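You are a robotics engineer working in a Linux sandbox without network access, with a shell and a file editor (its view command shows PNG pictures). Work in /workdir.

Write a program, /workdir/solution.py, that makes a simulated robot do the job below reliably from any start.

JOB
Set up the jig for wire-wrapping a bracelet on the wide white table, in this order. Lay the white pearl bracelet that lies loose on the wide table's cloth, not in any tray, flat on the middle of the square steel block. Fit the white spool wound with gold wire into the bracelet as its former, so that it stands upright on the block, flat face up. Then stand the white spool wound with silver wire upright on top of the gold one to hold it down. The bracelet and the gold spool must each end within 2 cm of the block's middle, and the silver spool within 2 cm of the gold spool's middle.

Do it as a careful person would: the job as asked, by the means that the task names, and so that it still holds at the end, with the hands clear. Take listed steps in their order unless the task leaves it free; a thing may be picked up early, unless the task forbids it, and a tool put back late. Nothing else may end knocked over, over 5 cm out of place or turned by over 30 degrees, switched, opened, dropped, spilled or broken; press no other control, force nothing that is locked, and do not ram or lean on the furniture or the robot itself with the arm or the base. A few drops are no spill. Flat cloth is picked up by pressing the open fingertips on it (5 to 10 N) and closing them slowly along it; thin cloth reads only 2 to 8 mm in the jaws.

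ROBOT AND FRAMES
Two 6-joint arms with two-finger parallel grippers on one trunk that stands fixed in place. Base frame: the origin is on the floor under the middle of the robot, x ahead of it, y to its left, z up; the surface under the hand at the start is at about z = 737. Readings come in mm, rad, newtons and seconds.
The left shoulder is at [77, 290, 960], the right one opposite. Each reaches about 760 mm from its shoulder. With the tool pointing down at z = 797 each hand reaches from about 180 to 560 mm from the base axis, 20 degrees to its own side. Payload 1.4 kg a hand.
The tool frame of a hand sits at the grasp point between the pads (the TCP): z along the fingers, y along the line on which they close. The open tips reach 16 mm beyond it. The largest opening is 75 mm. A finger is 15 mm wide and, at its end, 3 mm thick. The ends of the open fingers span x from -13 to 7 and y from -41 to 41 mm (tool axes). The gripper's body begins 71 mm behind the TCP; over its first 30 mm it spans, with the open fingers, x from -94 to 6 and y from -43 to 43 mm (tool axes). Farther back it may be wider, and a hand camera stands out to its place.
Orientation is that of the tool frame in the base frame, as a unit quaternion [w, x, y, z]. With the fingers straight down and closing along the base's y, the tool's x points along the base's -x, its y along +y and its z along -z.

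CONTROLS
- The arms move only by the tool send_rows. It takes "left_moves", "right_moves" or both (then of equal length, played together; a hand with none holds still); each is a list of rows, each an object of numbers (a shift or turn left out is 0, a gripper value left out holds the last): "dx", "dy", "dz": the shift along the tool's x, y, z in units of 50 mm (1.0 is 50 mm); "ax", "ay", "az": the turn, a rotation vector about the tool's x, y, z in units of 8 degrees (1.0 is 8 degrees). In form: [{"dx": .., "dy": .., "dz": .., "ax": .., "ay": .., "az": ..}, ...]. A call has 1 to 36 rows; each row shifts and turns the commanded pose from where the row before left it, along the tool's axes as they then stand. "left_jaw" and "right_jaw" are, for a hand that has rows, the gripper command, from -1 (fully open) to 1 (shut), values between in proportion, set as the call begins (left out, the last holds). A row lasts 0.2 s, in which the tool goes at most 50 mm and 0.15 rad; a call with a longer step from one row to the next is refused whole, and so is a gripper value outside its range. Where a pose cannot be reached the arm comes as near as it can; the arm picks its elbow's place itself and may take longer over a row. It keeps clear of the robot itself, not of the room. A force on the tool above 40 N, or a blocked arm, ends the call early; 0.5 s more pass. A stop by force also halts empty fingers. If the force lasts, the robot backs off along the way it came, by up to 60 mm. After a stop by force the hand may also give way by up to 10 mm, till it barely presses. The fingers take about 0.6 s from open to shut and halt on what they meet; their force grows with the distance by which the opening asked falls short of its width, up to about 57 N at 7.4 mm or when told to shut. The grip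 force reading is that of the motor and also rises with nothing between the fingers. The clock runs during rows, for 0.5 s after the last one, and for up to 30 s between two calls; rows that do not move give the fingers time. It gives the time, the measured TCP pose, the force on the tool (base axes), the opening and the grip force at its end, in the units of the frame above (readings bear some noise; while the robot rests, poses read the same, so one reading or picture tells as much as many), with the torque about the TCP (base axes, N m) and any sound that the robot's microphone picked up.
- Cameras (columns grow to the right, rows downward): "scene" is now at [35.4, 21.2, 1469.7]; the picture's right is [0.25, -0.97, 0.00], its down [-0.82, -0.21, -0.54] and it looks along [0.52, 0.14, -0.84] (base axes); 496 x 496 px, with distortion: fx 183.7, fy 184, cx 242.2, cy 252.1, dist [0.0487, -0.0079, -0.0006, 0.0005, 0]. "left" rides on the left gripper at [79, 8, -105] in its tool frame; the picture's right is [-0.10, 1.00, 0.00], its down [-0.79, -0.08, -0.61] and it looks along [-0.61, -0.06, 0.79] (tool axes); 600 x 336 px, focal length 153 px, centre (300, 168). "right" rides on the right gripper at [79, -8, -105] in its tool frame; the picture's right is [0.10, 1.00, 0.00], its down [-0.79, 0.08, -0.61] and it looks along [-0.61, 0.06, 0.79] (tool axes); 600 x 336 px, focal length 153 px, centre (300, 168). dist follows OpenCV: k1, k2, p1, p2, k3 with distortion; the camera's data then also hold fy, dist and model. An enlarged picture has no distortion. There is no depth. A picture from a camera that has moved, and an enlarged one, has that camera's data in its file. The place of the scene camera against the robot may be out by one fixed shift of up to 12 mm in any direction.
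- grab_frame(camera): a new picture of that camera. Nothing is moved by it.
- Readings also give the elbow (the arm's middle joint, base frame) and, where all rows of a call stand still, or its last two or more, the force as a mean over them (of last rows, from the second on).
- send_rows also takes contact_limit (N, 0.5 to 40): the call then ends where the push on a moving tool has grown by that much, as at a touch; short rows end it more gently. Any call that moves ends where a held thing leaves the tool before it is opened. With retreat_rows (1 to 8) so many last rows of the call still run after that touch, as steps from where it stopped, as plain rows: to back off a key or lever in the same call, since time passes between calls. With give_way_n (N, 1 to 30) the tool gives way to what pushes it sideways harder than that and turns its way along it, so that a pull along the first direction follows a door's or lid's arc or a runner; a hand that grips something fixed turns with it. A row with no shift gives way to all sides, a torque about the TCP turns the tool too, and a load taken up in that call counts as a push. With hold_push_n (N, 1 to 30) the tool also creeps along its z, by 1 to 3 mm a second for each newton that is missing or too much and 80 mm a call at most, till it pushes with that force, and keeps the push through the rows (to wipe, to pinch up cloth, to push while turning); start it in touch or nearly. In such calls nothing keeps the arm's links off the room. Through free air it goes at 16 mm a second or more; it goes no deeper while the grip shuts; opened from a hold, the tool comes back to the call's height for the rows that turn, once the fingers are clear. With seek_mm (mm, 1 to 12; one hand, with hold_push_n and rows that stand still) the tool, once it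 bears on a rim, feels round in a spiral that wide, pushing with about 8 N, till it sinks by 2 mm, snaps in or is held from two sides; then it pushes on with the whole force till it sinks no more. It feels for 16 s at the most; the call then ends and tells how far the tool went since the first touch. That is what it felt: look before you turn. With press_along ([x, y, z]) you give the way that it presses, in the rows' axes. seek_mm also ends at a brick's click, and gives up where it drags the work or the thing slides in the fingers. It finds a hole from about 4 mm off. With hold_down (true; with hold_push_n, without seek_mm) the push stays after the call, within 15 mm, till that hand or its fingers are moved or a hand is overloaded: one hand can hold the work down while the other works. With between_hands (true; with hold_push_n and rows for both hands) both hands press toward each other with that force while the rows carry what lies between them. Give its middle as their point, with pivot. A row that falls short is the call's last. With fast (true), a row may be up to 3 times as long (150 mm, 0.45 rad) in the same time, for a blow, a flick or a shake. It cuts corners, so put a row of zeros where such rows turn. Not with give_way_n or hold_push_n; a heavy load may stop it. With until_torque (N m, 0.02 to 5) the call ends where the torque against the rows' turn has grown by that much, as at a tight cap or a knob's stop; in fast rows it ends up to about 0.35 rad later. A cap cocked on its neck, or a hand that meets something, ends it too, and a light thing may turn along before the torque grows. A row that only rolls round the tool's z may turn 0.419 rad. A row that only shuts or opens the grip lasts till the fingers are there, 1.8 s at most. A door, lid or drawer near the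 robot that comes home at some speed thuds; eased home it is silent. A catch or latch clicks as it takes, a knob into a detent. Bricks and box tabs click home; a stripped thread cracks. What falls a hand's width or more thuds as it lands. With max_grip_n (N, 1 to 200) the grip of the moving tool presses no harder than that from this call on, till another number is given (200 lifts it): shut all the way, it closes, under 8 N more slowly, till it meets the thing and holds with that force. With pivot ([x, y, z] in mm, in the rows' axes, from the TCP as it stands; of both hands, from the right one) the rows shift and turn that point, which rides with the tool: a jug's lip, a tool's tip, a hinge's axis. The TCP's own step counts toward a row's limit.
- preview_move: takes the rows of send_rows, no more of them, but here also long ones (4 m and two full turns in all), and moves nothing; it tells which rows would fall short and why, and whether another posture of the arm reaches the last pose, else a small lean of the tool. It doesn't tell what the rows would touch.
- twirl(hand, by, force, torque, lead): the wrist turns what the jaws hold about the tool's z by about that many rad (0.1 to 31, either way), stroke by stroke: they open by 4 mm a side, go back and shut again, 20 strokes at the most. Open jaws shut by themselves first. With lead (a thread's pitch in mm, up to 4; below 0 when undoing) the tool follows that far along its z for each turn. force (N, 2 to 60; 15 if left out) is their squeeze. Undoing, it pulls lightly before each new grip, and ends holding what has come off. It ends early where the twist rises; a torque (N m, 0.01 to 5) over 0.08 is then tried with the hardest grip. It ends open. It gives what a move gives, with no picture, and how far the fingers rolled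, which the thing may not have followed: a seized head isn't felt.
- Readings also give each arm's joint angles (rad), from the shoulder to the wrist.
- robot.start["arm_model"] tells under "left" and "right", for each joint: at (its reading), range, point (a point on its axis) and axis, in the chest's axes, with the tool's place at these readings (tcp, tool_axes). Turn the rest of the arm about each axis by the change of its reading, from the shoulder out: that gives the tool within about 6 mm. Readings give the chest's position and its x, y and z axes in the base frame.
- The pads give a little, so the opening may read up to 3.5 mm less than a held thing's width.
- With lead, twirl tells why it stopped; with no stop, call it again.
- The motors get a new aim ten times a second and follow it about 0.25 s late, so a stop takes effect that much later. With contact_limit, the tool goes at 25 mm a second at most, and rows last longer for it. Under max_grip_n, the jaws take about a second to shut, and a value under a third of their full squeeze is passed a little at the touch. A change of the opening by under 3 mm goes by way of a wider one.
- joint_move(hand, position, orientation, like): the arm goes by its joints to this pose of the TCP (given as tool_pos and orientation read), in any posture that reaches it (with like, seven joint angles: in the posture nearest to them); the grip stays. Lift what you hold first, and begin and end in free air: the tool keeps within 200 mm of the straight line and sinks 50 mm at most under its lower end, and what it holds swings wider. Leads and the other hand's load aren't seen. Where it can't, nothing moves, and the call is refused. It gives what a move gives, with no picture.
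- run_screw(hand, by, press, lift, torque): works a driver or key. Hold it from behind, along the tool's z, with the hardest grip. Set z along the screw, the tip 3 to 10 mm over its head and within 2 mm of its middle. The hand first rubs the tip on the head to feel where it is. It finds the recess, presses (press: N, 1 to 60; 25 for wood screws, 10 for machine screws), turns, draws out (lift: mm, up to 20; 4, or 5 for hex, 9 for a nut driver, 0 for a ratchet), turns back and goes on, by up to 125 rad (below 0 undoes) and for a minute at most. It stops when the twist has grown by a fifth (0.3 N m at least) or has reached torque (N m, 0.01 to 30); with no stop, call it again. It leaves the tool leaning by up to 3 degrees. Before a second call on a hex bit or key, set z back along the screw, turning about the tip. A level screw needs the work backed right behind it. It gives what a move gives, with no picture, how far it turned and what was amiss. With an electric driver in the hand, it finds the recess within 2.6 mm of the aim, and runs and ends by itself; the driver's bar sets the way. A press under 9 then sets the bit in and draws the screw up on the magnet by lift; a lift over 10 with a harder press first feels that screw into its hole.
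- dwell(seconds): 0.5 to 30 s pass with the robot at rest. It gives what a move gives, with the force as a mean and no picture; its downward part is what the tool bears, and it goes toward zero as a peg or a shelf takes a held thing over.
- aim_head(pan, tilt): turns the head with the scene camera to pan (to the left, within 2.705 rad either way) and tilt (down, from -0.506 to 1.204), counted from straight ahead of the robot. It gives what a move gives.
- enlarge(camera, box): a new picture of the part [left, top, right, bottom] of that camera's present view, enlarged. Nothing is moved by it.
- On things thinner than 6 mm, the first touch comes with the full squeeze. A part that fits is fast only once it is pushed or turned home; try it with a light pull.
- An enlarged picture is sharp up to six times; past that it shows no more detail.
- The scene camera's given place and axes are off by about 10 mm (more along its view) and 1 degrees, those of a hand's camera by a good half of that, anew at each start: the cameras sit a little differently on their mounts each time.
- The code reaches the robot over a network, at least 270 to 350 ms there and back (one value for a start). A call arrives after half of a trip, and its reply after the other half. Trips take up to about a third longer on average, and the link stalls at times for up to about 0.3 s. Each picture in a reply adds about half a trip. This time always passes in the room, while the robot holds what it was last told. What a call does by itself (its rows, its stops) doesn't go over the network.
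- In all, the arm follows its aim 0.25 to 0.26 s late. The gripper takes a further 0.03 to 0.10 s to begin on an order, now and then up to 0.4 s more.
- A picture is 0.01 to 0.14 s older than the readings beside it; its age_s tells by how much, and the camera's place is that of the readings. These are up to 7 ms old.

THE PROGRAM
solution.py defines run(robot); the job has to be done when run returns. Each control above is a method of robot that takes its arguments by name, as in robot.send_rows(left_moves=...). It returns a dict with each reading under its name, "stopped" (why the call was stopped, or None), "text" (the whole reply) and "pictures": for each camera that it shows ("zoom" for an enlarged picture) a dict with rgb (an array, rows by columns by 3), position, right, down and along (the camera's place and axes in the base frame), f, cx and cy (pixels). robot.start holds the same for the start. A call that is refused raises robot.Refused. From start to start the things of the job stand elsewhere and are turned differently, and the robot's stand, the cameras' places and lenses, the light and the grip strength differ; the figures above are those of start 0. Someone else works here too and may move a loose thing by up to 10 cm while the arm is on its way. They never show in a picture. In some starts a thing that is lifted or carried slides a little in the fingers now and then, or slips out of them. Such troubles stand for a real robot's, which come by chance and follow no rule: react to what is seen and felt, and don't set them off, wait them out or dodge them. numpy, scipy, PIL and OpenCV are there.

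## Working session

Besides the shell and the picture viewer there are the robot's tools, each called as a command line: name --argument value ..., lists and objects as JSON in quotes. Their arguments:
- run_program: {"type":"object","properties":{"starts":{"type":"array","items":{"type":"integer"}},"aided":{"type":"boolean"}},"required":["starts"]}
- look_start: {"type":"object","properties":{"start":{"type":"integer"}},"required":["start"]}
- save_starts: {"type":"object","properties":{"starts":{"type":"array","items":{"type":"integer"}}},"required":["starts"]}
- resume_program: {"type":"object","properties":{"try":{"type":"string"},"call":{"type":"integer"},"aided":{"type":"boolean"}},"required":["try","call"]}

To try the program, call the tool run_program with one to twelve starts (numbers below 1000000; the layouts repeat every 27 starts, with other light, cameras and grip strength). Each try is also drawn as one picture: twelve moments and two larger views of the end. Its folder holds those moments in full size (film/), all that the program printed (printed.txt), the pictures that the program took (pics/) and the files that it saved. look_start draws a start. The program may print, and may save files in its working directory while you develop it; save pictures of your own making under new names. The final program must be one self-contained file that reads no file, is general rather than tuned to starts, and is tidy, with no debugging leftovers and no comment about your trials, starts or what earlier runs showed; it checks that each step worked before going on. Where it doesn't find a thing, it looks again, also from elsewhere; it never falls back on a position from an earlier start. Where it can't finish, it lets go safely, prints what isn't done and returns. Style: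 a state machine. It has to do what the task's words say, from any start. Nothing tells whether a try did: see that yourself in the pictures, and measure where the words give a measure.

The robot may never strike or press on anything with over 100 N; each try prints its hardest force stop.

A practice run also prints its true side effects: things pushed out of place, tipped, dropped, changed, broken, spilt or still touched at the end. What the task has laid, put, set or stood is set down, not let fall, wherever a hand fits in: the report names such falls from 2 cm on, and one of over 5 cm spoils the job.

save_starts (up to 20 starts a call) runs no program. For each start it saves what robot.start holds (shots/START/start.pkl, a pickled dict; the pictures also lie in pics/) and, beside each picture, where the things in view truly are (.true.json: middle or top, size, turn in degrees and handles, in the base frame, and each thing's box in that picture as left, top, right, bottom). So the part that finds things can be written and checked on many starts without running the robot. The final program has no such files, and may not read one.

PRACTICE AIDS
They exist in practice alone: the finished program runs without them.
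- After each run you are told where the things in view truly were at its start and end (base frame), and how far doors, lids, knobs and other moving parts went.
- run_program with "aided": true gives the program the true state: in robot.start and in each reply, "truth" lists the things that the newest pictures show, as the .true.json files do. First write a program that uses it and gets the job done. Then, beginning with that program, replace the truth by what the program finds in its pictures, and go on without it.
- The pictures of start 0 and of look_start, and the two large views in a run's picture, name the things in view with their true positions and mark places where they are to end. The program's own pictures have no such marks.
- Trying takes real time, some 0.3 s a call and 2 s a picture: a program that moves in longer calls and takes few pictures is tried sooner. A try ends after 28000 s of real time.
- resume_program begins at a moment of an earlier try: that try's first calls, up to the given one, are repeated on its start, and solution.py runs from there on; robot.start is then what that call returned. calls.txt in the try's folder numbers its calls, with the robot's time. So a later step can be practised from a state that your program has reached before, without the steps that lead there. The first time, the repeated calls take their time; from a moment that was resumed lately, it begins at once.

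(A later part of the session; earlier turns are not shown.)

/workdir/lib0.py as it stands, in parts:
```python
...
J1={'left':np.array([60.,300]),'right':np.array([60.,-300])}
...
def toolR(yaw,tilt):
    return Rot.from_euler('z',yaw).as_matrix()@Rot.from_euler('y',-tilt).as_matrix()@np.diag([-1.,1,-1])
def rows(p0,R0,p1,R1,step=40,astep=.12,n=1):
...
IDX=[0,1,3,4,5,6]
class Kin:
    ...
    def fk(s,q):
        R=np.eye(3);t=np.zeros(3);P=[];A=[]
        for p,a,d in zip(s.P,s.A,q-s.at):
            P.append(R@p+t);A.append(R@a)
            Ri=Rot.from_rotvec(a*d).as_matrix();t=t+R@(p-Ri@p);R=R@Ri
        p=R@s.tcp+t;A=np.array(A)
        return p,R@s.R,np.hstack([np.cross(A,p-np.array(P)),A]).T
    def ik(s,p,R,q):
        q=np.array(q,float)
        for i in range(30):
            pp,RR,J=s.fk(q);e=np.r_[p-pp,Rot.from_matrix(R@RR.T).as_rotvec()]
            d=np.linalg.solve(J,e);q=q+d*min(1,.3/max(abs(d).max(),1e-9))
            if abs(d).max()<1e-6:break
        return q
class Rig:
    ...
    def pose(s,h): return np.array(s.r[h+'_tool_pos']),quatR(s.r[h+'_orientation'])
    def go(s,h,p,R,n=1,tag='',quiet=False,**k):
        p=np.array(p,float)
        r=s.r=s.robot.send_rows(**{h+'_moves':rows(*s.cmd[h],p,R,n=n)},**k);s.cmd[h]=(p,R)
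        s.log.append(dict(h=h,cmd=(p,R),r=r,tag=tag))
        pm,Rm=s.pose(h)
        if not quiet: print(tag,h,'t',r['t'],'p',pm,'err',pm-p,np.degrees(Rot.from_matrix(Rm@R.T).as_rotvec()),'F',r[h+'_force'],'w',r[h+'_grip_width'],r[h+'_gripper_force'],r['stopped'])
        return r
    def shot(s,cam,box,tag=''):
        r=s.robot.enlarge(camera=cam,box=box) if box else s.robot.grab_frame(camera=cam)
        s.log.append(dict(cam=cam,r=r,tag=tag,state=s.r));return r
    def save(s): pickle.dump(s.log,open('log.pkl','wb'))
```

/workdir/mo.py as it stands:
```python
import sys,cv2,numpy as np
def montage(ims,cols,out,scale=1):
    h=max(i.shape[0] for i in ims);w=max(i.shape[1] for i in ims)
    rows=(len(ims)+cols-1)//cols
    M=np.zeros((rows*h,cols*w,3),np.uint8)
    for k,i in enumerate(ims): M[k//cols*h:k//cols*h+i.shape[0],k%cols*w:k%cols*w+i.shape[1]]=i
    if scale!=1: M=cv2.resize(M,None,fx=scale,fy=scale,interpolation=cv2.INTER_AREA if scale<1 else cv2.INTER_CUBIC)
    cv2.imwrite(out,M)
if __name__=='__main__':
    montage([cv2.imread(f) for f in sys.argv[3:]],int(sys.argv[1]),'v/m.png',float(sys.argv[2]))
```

```bash
cd /workdir; cut -c1-170 runs/004_start1/printed.txt | head -22; python3 mo.py 3 1 runs/004_start1/pics/*zoom.png
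```

```text
 left t 1.9 p [328.8 398.4 999.5] err [-1.2 -1.6 -0.5] [ 0.5 -0.3  0.1] F [-3.7, -1.7, 0.0] w 74.6 0.1 None
 right t 3.5 p [ 329.7 -403.8  995.1] err [-0.3 -3.8 -4.9] [0.1 0.3 0.1] F [6.0, -2.5, 1.3] w 74.6 0.0 None
 left t 7.7 p [460.8  81.7 910.6] err [-9.2 21.7 10.6] [-0.9 -0.3 -0.1] F [-3.0, 2.1, -0.4] w 74.6 0.0 None
 right t 11.6 p [478.  -63.8 907.3] err [-2.  -3.8  2.3] [-0.5 -0.  -0.8] F [-1.5, -1.4, 1.1] w 74.6 0.1 None
 left t 14.4 p [460.2  82.8 907.2] err [-9.8 22.8  7.2] [-0.3 -0.1 -0.1] F [-1.6, 0.2, 0.2] w 0.3 40.0 None
 left t 16.5 p [460.2  82.8 907.3] err [-9.8 22.8  7.3] [-0.3 -0.1 -0.1] F [-1.0, 0.9, -0.4] w 38.2 0.1 None
 left t 18.8 p [460.4  83.1 906.8] err [-9.6 23.1  6.8] [-0.3 -0.1 -0.1] F [2.5, -0.1, 1.4] w 75.1 0.0 None
 right t 23.1 p [ 329.  -398.8 1001.5] err [-1.   1.2  1.5] [-0.1 -0.2  0.5] F [-3.3, 0.0, -3.5] w 74.6 0.0 None
 left t 25.4 p [548.   26.6 859.8] err [-12.   26.6  -0.2] [0.3 0.7 0.8] F [6.8, -4.1, 0.2] w 75.1 0.1 None
[ 540.4  994.8  882.4  705.9 1570.8   -0.1]
1 [ -28.8 -115.6  211.2  -82.3   -7.8  -13.5] [ -31.8 -118.6  208.2  -85.3  -10.8  -16.5] [-0.6  0.7 -0.6  1.3 -1.  -0.4]
2 [ -26.8 -115.4  212.   -79.1   -8.7  -15.2] [ -32.8 -121.4  206.   -85.1  -14.7  -21.2] [-0.6  0.6 -1.3  1.2 -0.1  1.3]
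3 [ -21.3 -113.9  208.4  -74.4   -5.5  -14.6] [ -30.3 -122.9  199.4  -83.4  -14.5  -23.6] [ 0.9 -0.9  2.2 -3.5  0.7  0.7]
4 [ -18.5 -115.5  214.6  -79.    -4.1  -12.2] [ -30.5 -127.5  202.6  -91.   -16.1  -24.2] [ 0.1  1.7 -3.9  3.   0.3  0.3]
5 [ -15.7 -115.8  221.9  -73.3   -2.2  -11.3] [ -30.7 -130.8  206.9  -88.3  -17.2  -26.3] [ 0.2  1.  -3.3  2.3 -1.6  1.4]
6 [ -11.7 -114.7  223.7  -71.2    2.   -10.5] [ -29.7 -132.7  205.7  -89.2  -16.   -28.5] [ 0.2 -0.1  1.   0.3 -1.8  0.6]
7 [ -10.  -114.8  227.7  -66.1    4.6   -1.8] [ -31.  -135.8  206.7  -87.1  -16.4  -22.8] [ 0.6  1.  -3.   2.2 -1.4 -1.1]
8 [  -6.7 -105.3  216.1  -48.7    7.4   -2.6] [ -30.7 -129.3  192.1  -72.7  -16.6  -26.6] [ 0.2 -2.5  4.5 -4.3 -0.2 -0.3]
7 [  -7.2 -104.8  216.9  -51.9    7.7   -3.3] [ -28.2 -125.8  195.9  -72.9  -13.3  -24.3] [-1.2 -2.   5.7 -3.1 -0.5  0.4]
6 [  -8.1 -106.4  220.   -57.7    8.6   -3. ] [ -26.1 -124.4  202.   -75.7   -9.4  -21. ] [-0.3 -1.4  0.7 -0.2 -1.4  0.1]
5 [ -11.5 -107.4  219.   -58.7    3.7   -5.1] [ -26.5 -122.4  204.   -73.7  -11.3  -20.1] [ 0.1 -0.5  1.6 -1.3  1.5  2.2]
4 [ -12.4 -107.2  218.6  -63.     1.8   -8.1] [ -24.4 -119.2  206.6  -75.   -10.2  -20.1] [ 1.  -0.6  2.  -1.   1.4 -0.8]
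```

View /workdir/v/m.png

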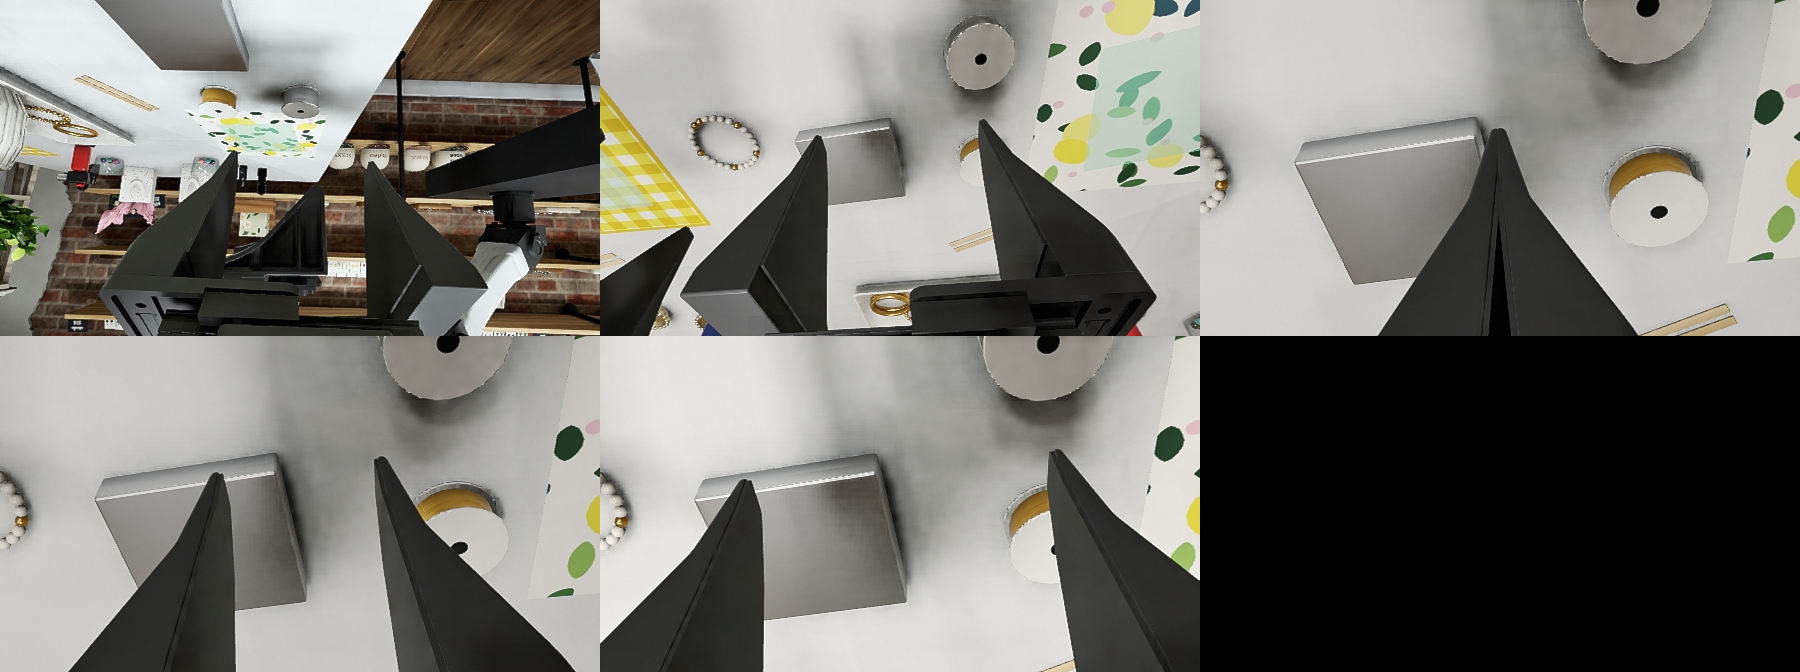

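```bash
cd /workdir; cat >> lib0.py <<'E'
def radial(h,p):
    d=np.array(p[:2])-J1[h];return np.arctan2(d[1],d[0])
def need_tilt(h,p,lo=20):
    r=np.linalg.norm(np.array(p[:2])-J1[h])-20
    for t in np.radians(np.arange(lo,56,.5)):
        w=np.hypot(r-240.3*np.sin(t)+44*np.cos(t),p[2]+240.3*np.cos(t)+44*np.sin(t)-960)
        if w<500:break
    return t
def path(g,h,poses,tag='',quiet=False,**k):
    rr=[];c=g.cmd[h]
    for p,R,n in poses:
        rr+=rows(*c,p,R,n=n);c=(p,R)
    r=g.r=g.robot.send_rows(**{h+'_moves':rr},**k);g.cmd[h]=c
    g.log.append(dict(h=h,cmd=c,r=r,tag=tag))
    pm,Rm=g.pose(h)
    if not quiet: print(tag,h,'t',r['t'],'p',pm,'err',pm-c[0],np.degrees(Rot.from_matrix(Rm@c[1].T).as_rotvec()),'F',r[h+'_force'],'w',r[h+'_grip_width'],r['stopped'])
    return r
def aimbox(g,h,P,half):
    p,R=g.pose(h);s=1 if h=='left' else -1
    C=p+R@np.array([79,8*s,-105.]);A=np.array([[-.1*s,.995,0],[-.786,-.079*s,-.613],[-.61,-.061*s,.79]])@R.T
    X=A@(np.array(P)-C);u=300+153*X[0]/X[2];v=168+153*X[1]/X[2];hh=max(28,153*half/X[2]);w=hh*600/336
    u=np.clip(u,w,600-w);v=np.clip(v,hh,336-hh)
    return [int(u-w),int(v-hh),int(u+w),int(v+hh)]
E
cat lib0.py > solution.py; cat >> solution.py <<'E'
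def run(robot):
    g=Rig(robot)
    g.go('left',[330,400,1000],toolR(0,0));g.go('right',[330,-400,1000],toolR(0,0))
    robot.aim_head(pan=0,tilt=1.0)
    h='right';c=g.T['pearl bracelet'][0]+[0,0,45];k=g.kin[h]
    R=toolR(radial(h,c),need_tilt(h,c,30))
    g.go(h,c+[0,0,60],R);g.go(h,c,R)
    q0=k.ik(c,R,np.array(g.r[h+'_joint angles'])[IDX]);print(q0*1000)
    q1=k.ik(c+[0,0,-10],R,q0);print('descent',(q1-q0)*1000)
    box=aimbox(g,h,g.T['pearl bracelet'][0],40)
    rng=np.random.default_rng(0)
    for name,n,run in (('A',2,[-.02,-.05,-.03,.05,-.02,-.02]),('B',5,[-.02,-.05,-.03,.05,-.02,-.02])):
        for i in range(8):
            d=rng.uniform(-3,3,3)*[1,1,.3];p=c+d;q=k.ik(p,R,q0)
            a=k.fk(q+np.array(run))
            path(g,h,[(a[0],a[1],2),(a[0],a[1],1),(p,R,n)],tag=name)
            g.shot(h,box,tag=name)
        for i in range(4):
            p=p+[0,0,-3];path(g,h,[(p,R,2)],tag='down');g.shot(h,box,tag='down')
    g.save()
E
```

```text
(no output)
```

run_program --starts '[2]' --aided true

```text
start 2: the program ran to its end; ended at 65 s after 53 calls; force stops 0; side effects: none; picture: runs/005_start2/film.png
truly, at the start (base frame, mm): pearl bracelet middle [547.0, -69.0, 749.0], turned 142.0 degrees; steel bench block middle [435.0, 87.0, 755.0], turned 165.0 degrees; wire spool middle [530.0, 210.0, 758.0], turned 145.0 degrees; wire spool middle [306.0, 92.0, 758.0], turned 74.0 degrees; resin bottle cap middle [457.0, -585.0, 806.0], turned -17.0 degrees; small resin bottle middle [457.0, -585.0, 770.0], turned -17.0 degrees; silicone mat middle [450.0, -310.0, 746.0], turned -1.0 degrees; gingham napkin middle [450.0, -310.0, 745.0], its own corners [[324.0, -457.0, 745.0], [569.0, -463.0, 745.0], [576.0, -163.0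, 745.0], [331.0, -157.0, 745.0]], 100% lying open; necklace cord middle [411.0, -656.0, 746.0]; ultraviolet torch middle [514.0, -637.0, 790.0], turned 48.0 degrees; stirring stick middle [631.0, -401.0, 746.0], turned 13.0 degrees; clear tub middle [640.0, -561.0, 770.0], turned 0.0 degrees; stirring stick middle [647.0, -398.0, 746.0], turned 13.0 degrees; tissue pompom middle [622.0, -757.0, 862.0], turned -20.0 degrees; silicone mat middle [460.0, 411.0, 746.0], turned 7.0 degrees; lemon napkin middle [460.0, 411.0, 745.0], its own corners [[334.0, 264.0, 745.0], [579.0, 258.0, 745.0], [586.0, 558.0, 745.0], [341.0, 564.0, 745.0]], 100% lying open
truly, at the end (base frame, mm): pearl bracelet middle [547.0, -69.0, 749.0], turned 142.0 degrees; steel bench block middle [435.0, 87.0, 755.0], turned 165.0 degrees; wire spool middle [530.0, 210.0, 758.0], turned 145.0 degrees; wire spool middle [306.0, 92.0, 758.0], turned 74.0 degrees; silicone mat middle [450.0, -310.0, 746.0], turned -1.0 degrees; gingham napkin middle [450.0, -310.0, 745.0], its own corners [[324.0, -457.0, 745.0], [569.0, -463.0, 745.0], [576.0, -163.0, 745.0], [331.0, -157.0, 745.0]], 100% lying open; jet lighter middle [778.0, -236.0, 799.0], turned 93.0 degrees; jet lighter trigger middle [763.0, -237.0, 856.0], slid to -0.0 (shut 0.0, open 2.0); silicone mat middle [460.0, 411.0, 746.0], turned 7.0 degrees; lemon napkin middle [460.0, 411.0, 745.0], its own corners [[334.0, 264.0, 745.0], [579.0, 258.0, 745.0], [586.0, 558.0, 745.0], [341.0, 564.0, 745.0]], 100% lying open; bangle middle [811.0, 51.0, 762.0], turned 37.0 degrees; bangle middle [811.0, 51.0, 754.0], turned 56.0 degrees; stirring stick middle [647.0, 213.0, 746.0], turned 25.0 degrees; stirring stick middle [662.0, 220.0, 746.0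], turned 25.0 degrees; stirring stick middle [631.0, -401.0, 746.0], turned 13.0 degrees; stirring stick middle [647.0, -398.0, 746.0], turned 13.0 degrees
truly, parts that move: ultraviolet torch button slides from 0 (shut) to 2 (open) mm: -0 at the start, -0 to -0 on the way, -0 at the end; jet lighter trigger slides from 0 (shut) to 2 (open) mm: -0 at the start, -0 to -0 on the way, -0 at the end
2  0.8 12. ] [ 0.5 -1.3  0.2] F [0.8, 0.0, 3.5] w 75.1 None
A right t 13.3 p [547.2 -67.  801.5] err [3.1 0.1 6.8] [ 0.2 -1.  -0. ] F [-7.3, -4.5, 1.5] w 75.1 None
A right t 15.6 p [550.2 -69.8 800.9] err [ 2.6 -2.2  6.8] [ 0.2 -0.6 -0. ] F [-3.9, -2.1, 2.4] w 75.1 None
A right t 17.9 p [554.5 -67.9 803.3] err [ 4.9 -0.8 10.2] [ 0.6 -1.3 -0.1] F [0.4, -0.5, 2.5] w 75.1 None
A right t 20.2 p [553.8 -71.  804. ] err [4.7 0.8 9.6] [ 0.7 -1.4  0.1] F [0.4, -0.7, 3.1] w 75.1 None
A right t 22.6 p [548.  -65.7 801.8] err [2.9 1.1 7.7] [ 0.4 -0.9  0.2] F [-6.2, -4.3, 0.3] w 75.1 None
A right t 24.9 p [550.3 -69.6 802.4] err [ 4.5 -0.1  9.2] [ 0.5 -1.1  0.1] F [-2.9, -2.6, 2.3] w 75.1 None
A right t 27.2 p [549.5 -68.5 804.7] err [ 4.8 -0.5 10.4] [ 0.7 -1.  -0. ] F [1.3, -0.5, 2.3] w 75.1 None
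down right t 28.9 p [547.6 -68.3 799.4] err [ 2.9 -0.3  8.1] [ 0.5 -0.7 -0. ] F [0.9, -0.1, 1.2] w 75.1 None
down right t 30.6 p [547.7 -68.3 795.8] err [ 3.  -0.3  7.5] [ 0.5 -0.7 -0. ] F [1.1, 0.2, 2.0] w 75.1 None
down right t 32.3 p [547.2 -68.2 793.2] err [ 2.5 -0.2  7.9] [ 0.5 -0.6  0.1] F [-1.9, -1.1, 2.2] w 75.1 None
down right t 34.1 p [546.9 -68.1 789.3] err [ 2.2 -0.1  7. ] [ 0.5 -0.4  0.1] F [-2.4, -0.2, 1.6] w 75.1 None
B right t 37.0 p [549.5 -69.4 801.3] err [1.8 0.3 6.4] [ 0.4 -0.5  0.3] F [1.8, -0.8, 1.9] w 75.1 None
B right t 40.0 p [551.5 -68.4 800.6] err [ 1.6 -0.5  6.3] [ 0.3 -0.4  0.1] F [0.8, -0.7, 0.2] w 75.1 None
B right t 42.9 p [550.3 -69.9 800.3] err [ 2.2 -0.2  7. ] [ 0.2 -0.5  0. ] F [-2.9, -1.8, 2.1] w 75.1 None
B right t 45.8 p [551.2 -69.6 801.5] err [ 2.9 -0.8  7.8] [ 0.4 -0.7  0.1] F [1.3, -0.1, 1.1] w 75.1 None
B right t 48.8 p [547.6 -66.6 798.9] err [0.7 0.1 4.1] [ 0.3 -0.3  0.2] F [-5.9, -4.1, 1.7] w 75.1 None
B right t 51.7 p [548.5 -69.2 800.1] err [ 2.4 -0.6  6.4] [ 0.3 -0.5  0.3] F [0.3, -0.6, 1.9] w 75.1 None
B right t 54.6 p [549.6 -69.  801.2] err [2.  1.  7.4] [ 0.3 -0.6 -0.2] F [0.9, -0.7, 1.7] w 75.1 None
B right t 57.5 p [551.7 -70.3 800.9] err [2.4 0.3 6.7] [ 0.4 -0.6 -0.1] F [-2.6, -2.3, 1.7] w 75.1 None
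down right t 59.2 p [551.1 -70.6 797.6] err [1.8 0.  6.4] [ 0.2 -0.3  0. ] F [-1.6, -1.8, 1.5] w 75.1 None
down right t 61.0 p [551.3 -70.  794.9] err [2.  0.6 6.7] [ 0.2 -0.3  0. ] F [-1.0, -0.7, 1.8] w 75.1 None
down right t 62.7 p [551.4 -69.9 792.3] err [2.1 0.7 7.1] [ 0.2 -0.3  0. ] F [-0.1, -1.3, 1.6] w 75.1 None
down right t 64.4 p [552.1 -69.5 789.3] err [2.8 1.1 7.1] [ 0.2 -0.4  0. ] F [0.3, -1.4, 1.4] w 75.1 None
```

```bash
cd /workdir; cut -c1-140 runs/005_start2/printed.txt
```

```text
 left t 1.9 p [330.2 401.7 999.4] err [ 0.2  1.7 -0.6] [ 0.5 -0.3  0. ] F [-6.5, -3.1, -3.2] w 75.0 0.2 None
 right t 3.3 p [ 329.9 -401.   995.7] err [-0.1 -1.  -4.3] [-0.1  0.8  0.1] F [2.5, -1.3, -0.3] w 75.1 0.0 None
 right t 7.8 p [544.5 -70.  857.2] err [-2.5 -1.   3.2] [0.1 0.3 0.2] F [-4.8, -1.7, 0.8] w 75.1 0.1 None
 right t 9.0 p [549.  -67.2 803.1] err [2.  1.8 9.1] [ 0.5 -0.4  0.1] F [1.2, 0.5, 3.0] w 75.1 0.2 None
[ 442.8  894.4 1328.9  394.6 1570.7   -0.1]
descent [  0.   17.6  10.  -27.6   0.    0. ]
A right t 10.9 p [553.  -69.6 805.2] err [ 5.2  0.8 12. ] [ 0.5 -1.3  0.2] F [0.8, 0.0, 3.5] w 75.1 None
A right t 13.3 p [547.2 -67.  801.5] err [3.1 0.1 6.8] [ 0.2 -1.  -0. ] F [-7.3, -4.5, 1.5] w 75.1 None
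A right t 15.6 p [550.2 -69.8 800.9] err [ 2.6 -2.2  6.8] [ 0.2 -0.6 -0. ] F [-3.9, -2.1, 2.4] w 75.1 None
A right t 17.9 p [554.5 -67.9 803.3] err [ 4.9 -0.8 10.2] [ 0.6 -1.3 -0.1] F [0.4, -0.5, 2.5] w 75.1 None
A right t 20.2 p [553.8 -71.  804. ] err [4.7 0.8 9.6] [ 0.7 -1.4  0.1] F [0.4, -0.7, 3.1] w 75.1 None
A right t 22.6 p [548.  -65.7 801.8] err [2.9 1.1 7.7] [ 0.4 -0.9  0.2] F [-6.2, -4.3, 0.3] w 75.1 None
A right t 24.9 p [550.3 -69.6 802.4] err [ 4.5 -0.1  9.2] [ 0.5 -1.1  0.1] F [-2.9, -2.6, 2.3] w 75.1 None
A right t 27.2 p [549.5 -68.5 804.7] err [ 4.8 -0.5 10.4] [ 0.7 -1.  -0. ] F [1.3, -0.5, 2.3] w 75.1 None
down right t 28.9 p [547.6 -68.3 799.4] err [ 2.9 -0.3  8.1] [ 0.5 -0.7 -0. ] F [0.9, -0.1, 1.2] w 75.1 None
down right t 30.6 p [547.7 -68.3 795.8] err [ 3.  -0.3  7.5] [ 0.5 -0.7 -0. ] F [1.1, 0.2, 2.0] w 75.1 None
down right t 32.3 p [547.2 -68.2 793.2] err [ 2.5 -0.2  7.9] [ 0.5 -0.6  0.1] F [-1.9, -1.1, 2.2] w 75.1 None
down right t 34.1 p [546.9 -68.1 789.3] err [ 2.2 -0.1  7. ] [ 0.5 -0.4  0.1] F [-2.4, -0.2, 1.6] w 75.1 None
B right t 37.0 p [549.5 -69.4 801.3] err [1.8 0.3 6.4] [ 0.4 -0.5  0.3] F [1.8, -0.8, 1.9] w 75.1 None
B right t 40.0 p [551.5 -68.4 800.6] err [ 1.6 -0.5  6.3] [ 0.3 -0.4  0.1] F [0.8, -0.7, 0.2] w 75.1 None
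B right t 42.9 p [550.3 -69.9 800.3] err [ 2.2 -0.2  7. ] [ 0.2 -0.5  0. ] F [-2.9, -1.8, 2.1] w 75.1 None
B right t 45.8 p [551.2 -69.6 801.5] err [ 2.9 -0.8  7.8] [ 0.4 -0.7  0.1] F [1.3, -0.1, 1.1] w 75.1 None
B right t 48.8 p [547.6 -66.6 798.9] err [0.7 0.1 4.1] [ 0.3 -0.3  0.2] F [-5.9, -4.1, 1.7] w 75.1 None
B right t 51.7 p [548.5 -69.2 800.1] err [ 2.4 -0.6  6.4] [ 0.3 -0.5  0.3] F [0.3, -0.6, 1.9] w 75.1 None
B right t 54.6 p [549.6 -69.  801.2] err [2.  1.  7.4] [ 0.3 -0.6 -0.2] F [0.9, -0.7, 1.7] w 75.1 None
B right t 57.5 p [551.7 -70.3 800.9] err [2.4 0.3 6.7] [ 0.4 -0.6 -0.1] F [-2.6, -2.3, 1.7] w 75.1 None
down right t 59.2 p [551.1 -70.6 797.6] err [1.8 0.  6.4] [ 0.2 -0.3  0. ] F [-1.6, -1.8, 1.5] w 75.1 None
down right t 61.0 p [551.3 -70.  794.9] err [2.  0.6 6.7] [ 0.2 -0.3  0. ] F [-1.0, -0.7, 1.8] w 75.1 None
down right t 62.7 p [551.4 -69.9 792.3] err [2.1 0.7 7.1] [ 0.2 -0.3  0. ] F [-0.1, -1.3, 1.6] w 75.1 None
down right t 64.4 p [552.1 -69.5 789.3] err [2.8 1.1 7.1] [ 0.2 -0.4  0. ] F [0.3, -1.4, 1.4] w 75.1 None
```

```bash
cd /workdir; cat lib0.py > solution.py; cat >> solution.py <<'E'
def run(robot):
    g=Rig(robot)
    g.go('left',[330,400,1000],toolR(0,0));g.go('right',[330,-400,1000],toolR(0,0))
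    g.r=robot.aim_head(pan=0,tilt=1.0)
    r=g.shot('scene',None,'wide')
    T={}
    for t in r['truth']: T.setdefault(t['name'],[]).append(np.array(t['centre']))
    g.shot('scene',[168,165,322,319],'survey')
    pic=r['pictures']['scene']
    things=[('ring',T['pearl bracelet'][0]),('block',T['steel bench block'][0])]+[('spool',c) for c in T['wire spool']]
    for n,c in things:
        X=np.array([pic['right'],pic['down'],pic['along']])@(c-pic['position'])
        u=pic['cx']+pic['f']*X[0]/X[2];v=pic['cy']+pic['f']*X[1]/X[2]
        g.shot('scene',[int(u-41),int(v-41),int(u+42),int(v+42)],'close');g.log[-1]['thing']=(n,c)
    for h,items in (('right',things[:2]),('left',things[1:])):
        for n,c in items:
            top=np.array([c[0],c[1],{'ring':753,'block':765,'spool':771}[n]])
            R=toolR(radial(h,c),min(need_tilt(h,top+[0,0,10],25),np.radians(47)))
            back=np.r_[np.cos(radial(h,c)),np.sin(radial(h,c)),0]
            for up,b,half in ((100,25,110),(45,5,70)):
                if up==100: g.go(h,top+[0,0,125]-25*back,R,quiet=True)
                g.go(h,top+[0,0,up]-b*back,R,n=3,tag=n)
                g.shot(h,aimbox(g,h,c,half),'look%d'%up);g.log[-1]['thing']=(n,c)
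                if up==100 and n=='block': g.shot(h,[225,105,375,189],'tips')
            g.go(h,top+[0,0,125]-25*back,R,quiet=True)
        g.go(h,[330,400 if h=='left' else -400,1000],toolR(0,0),quiet=True)
    g.save()
E
```

```text
(no output)
```

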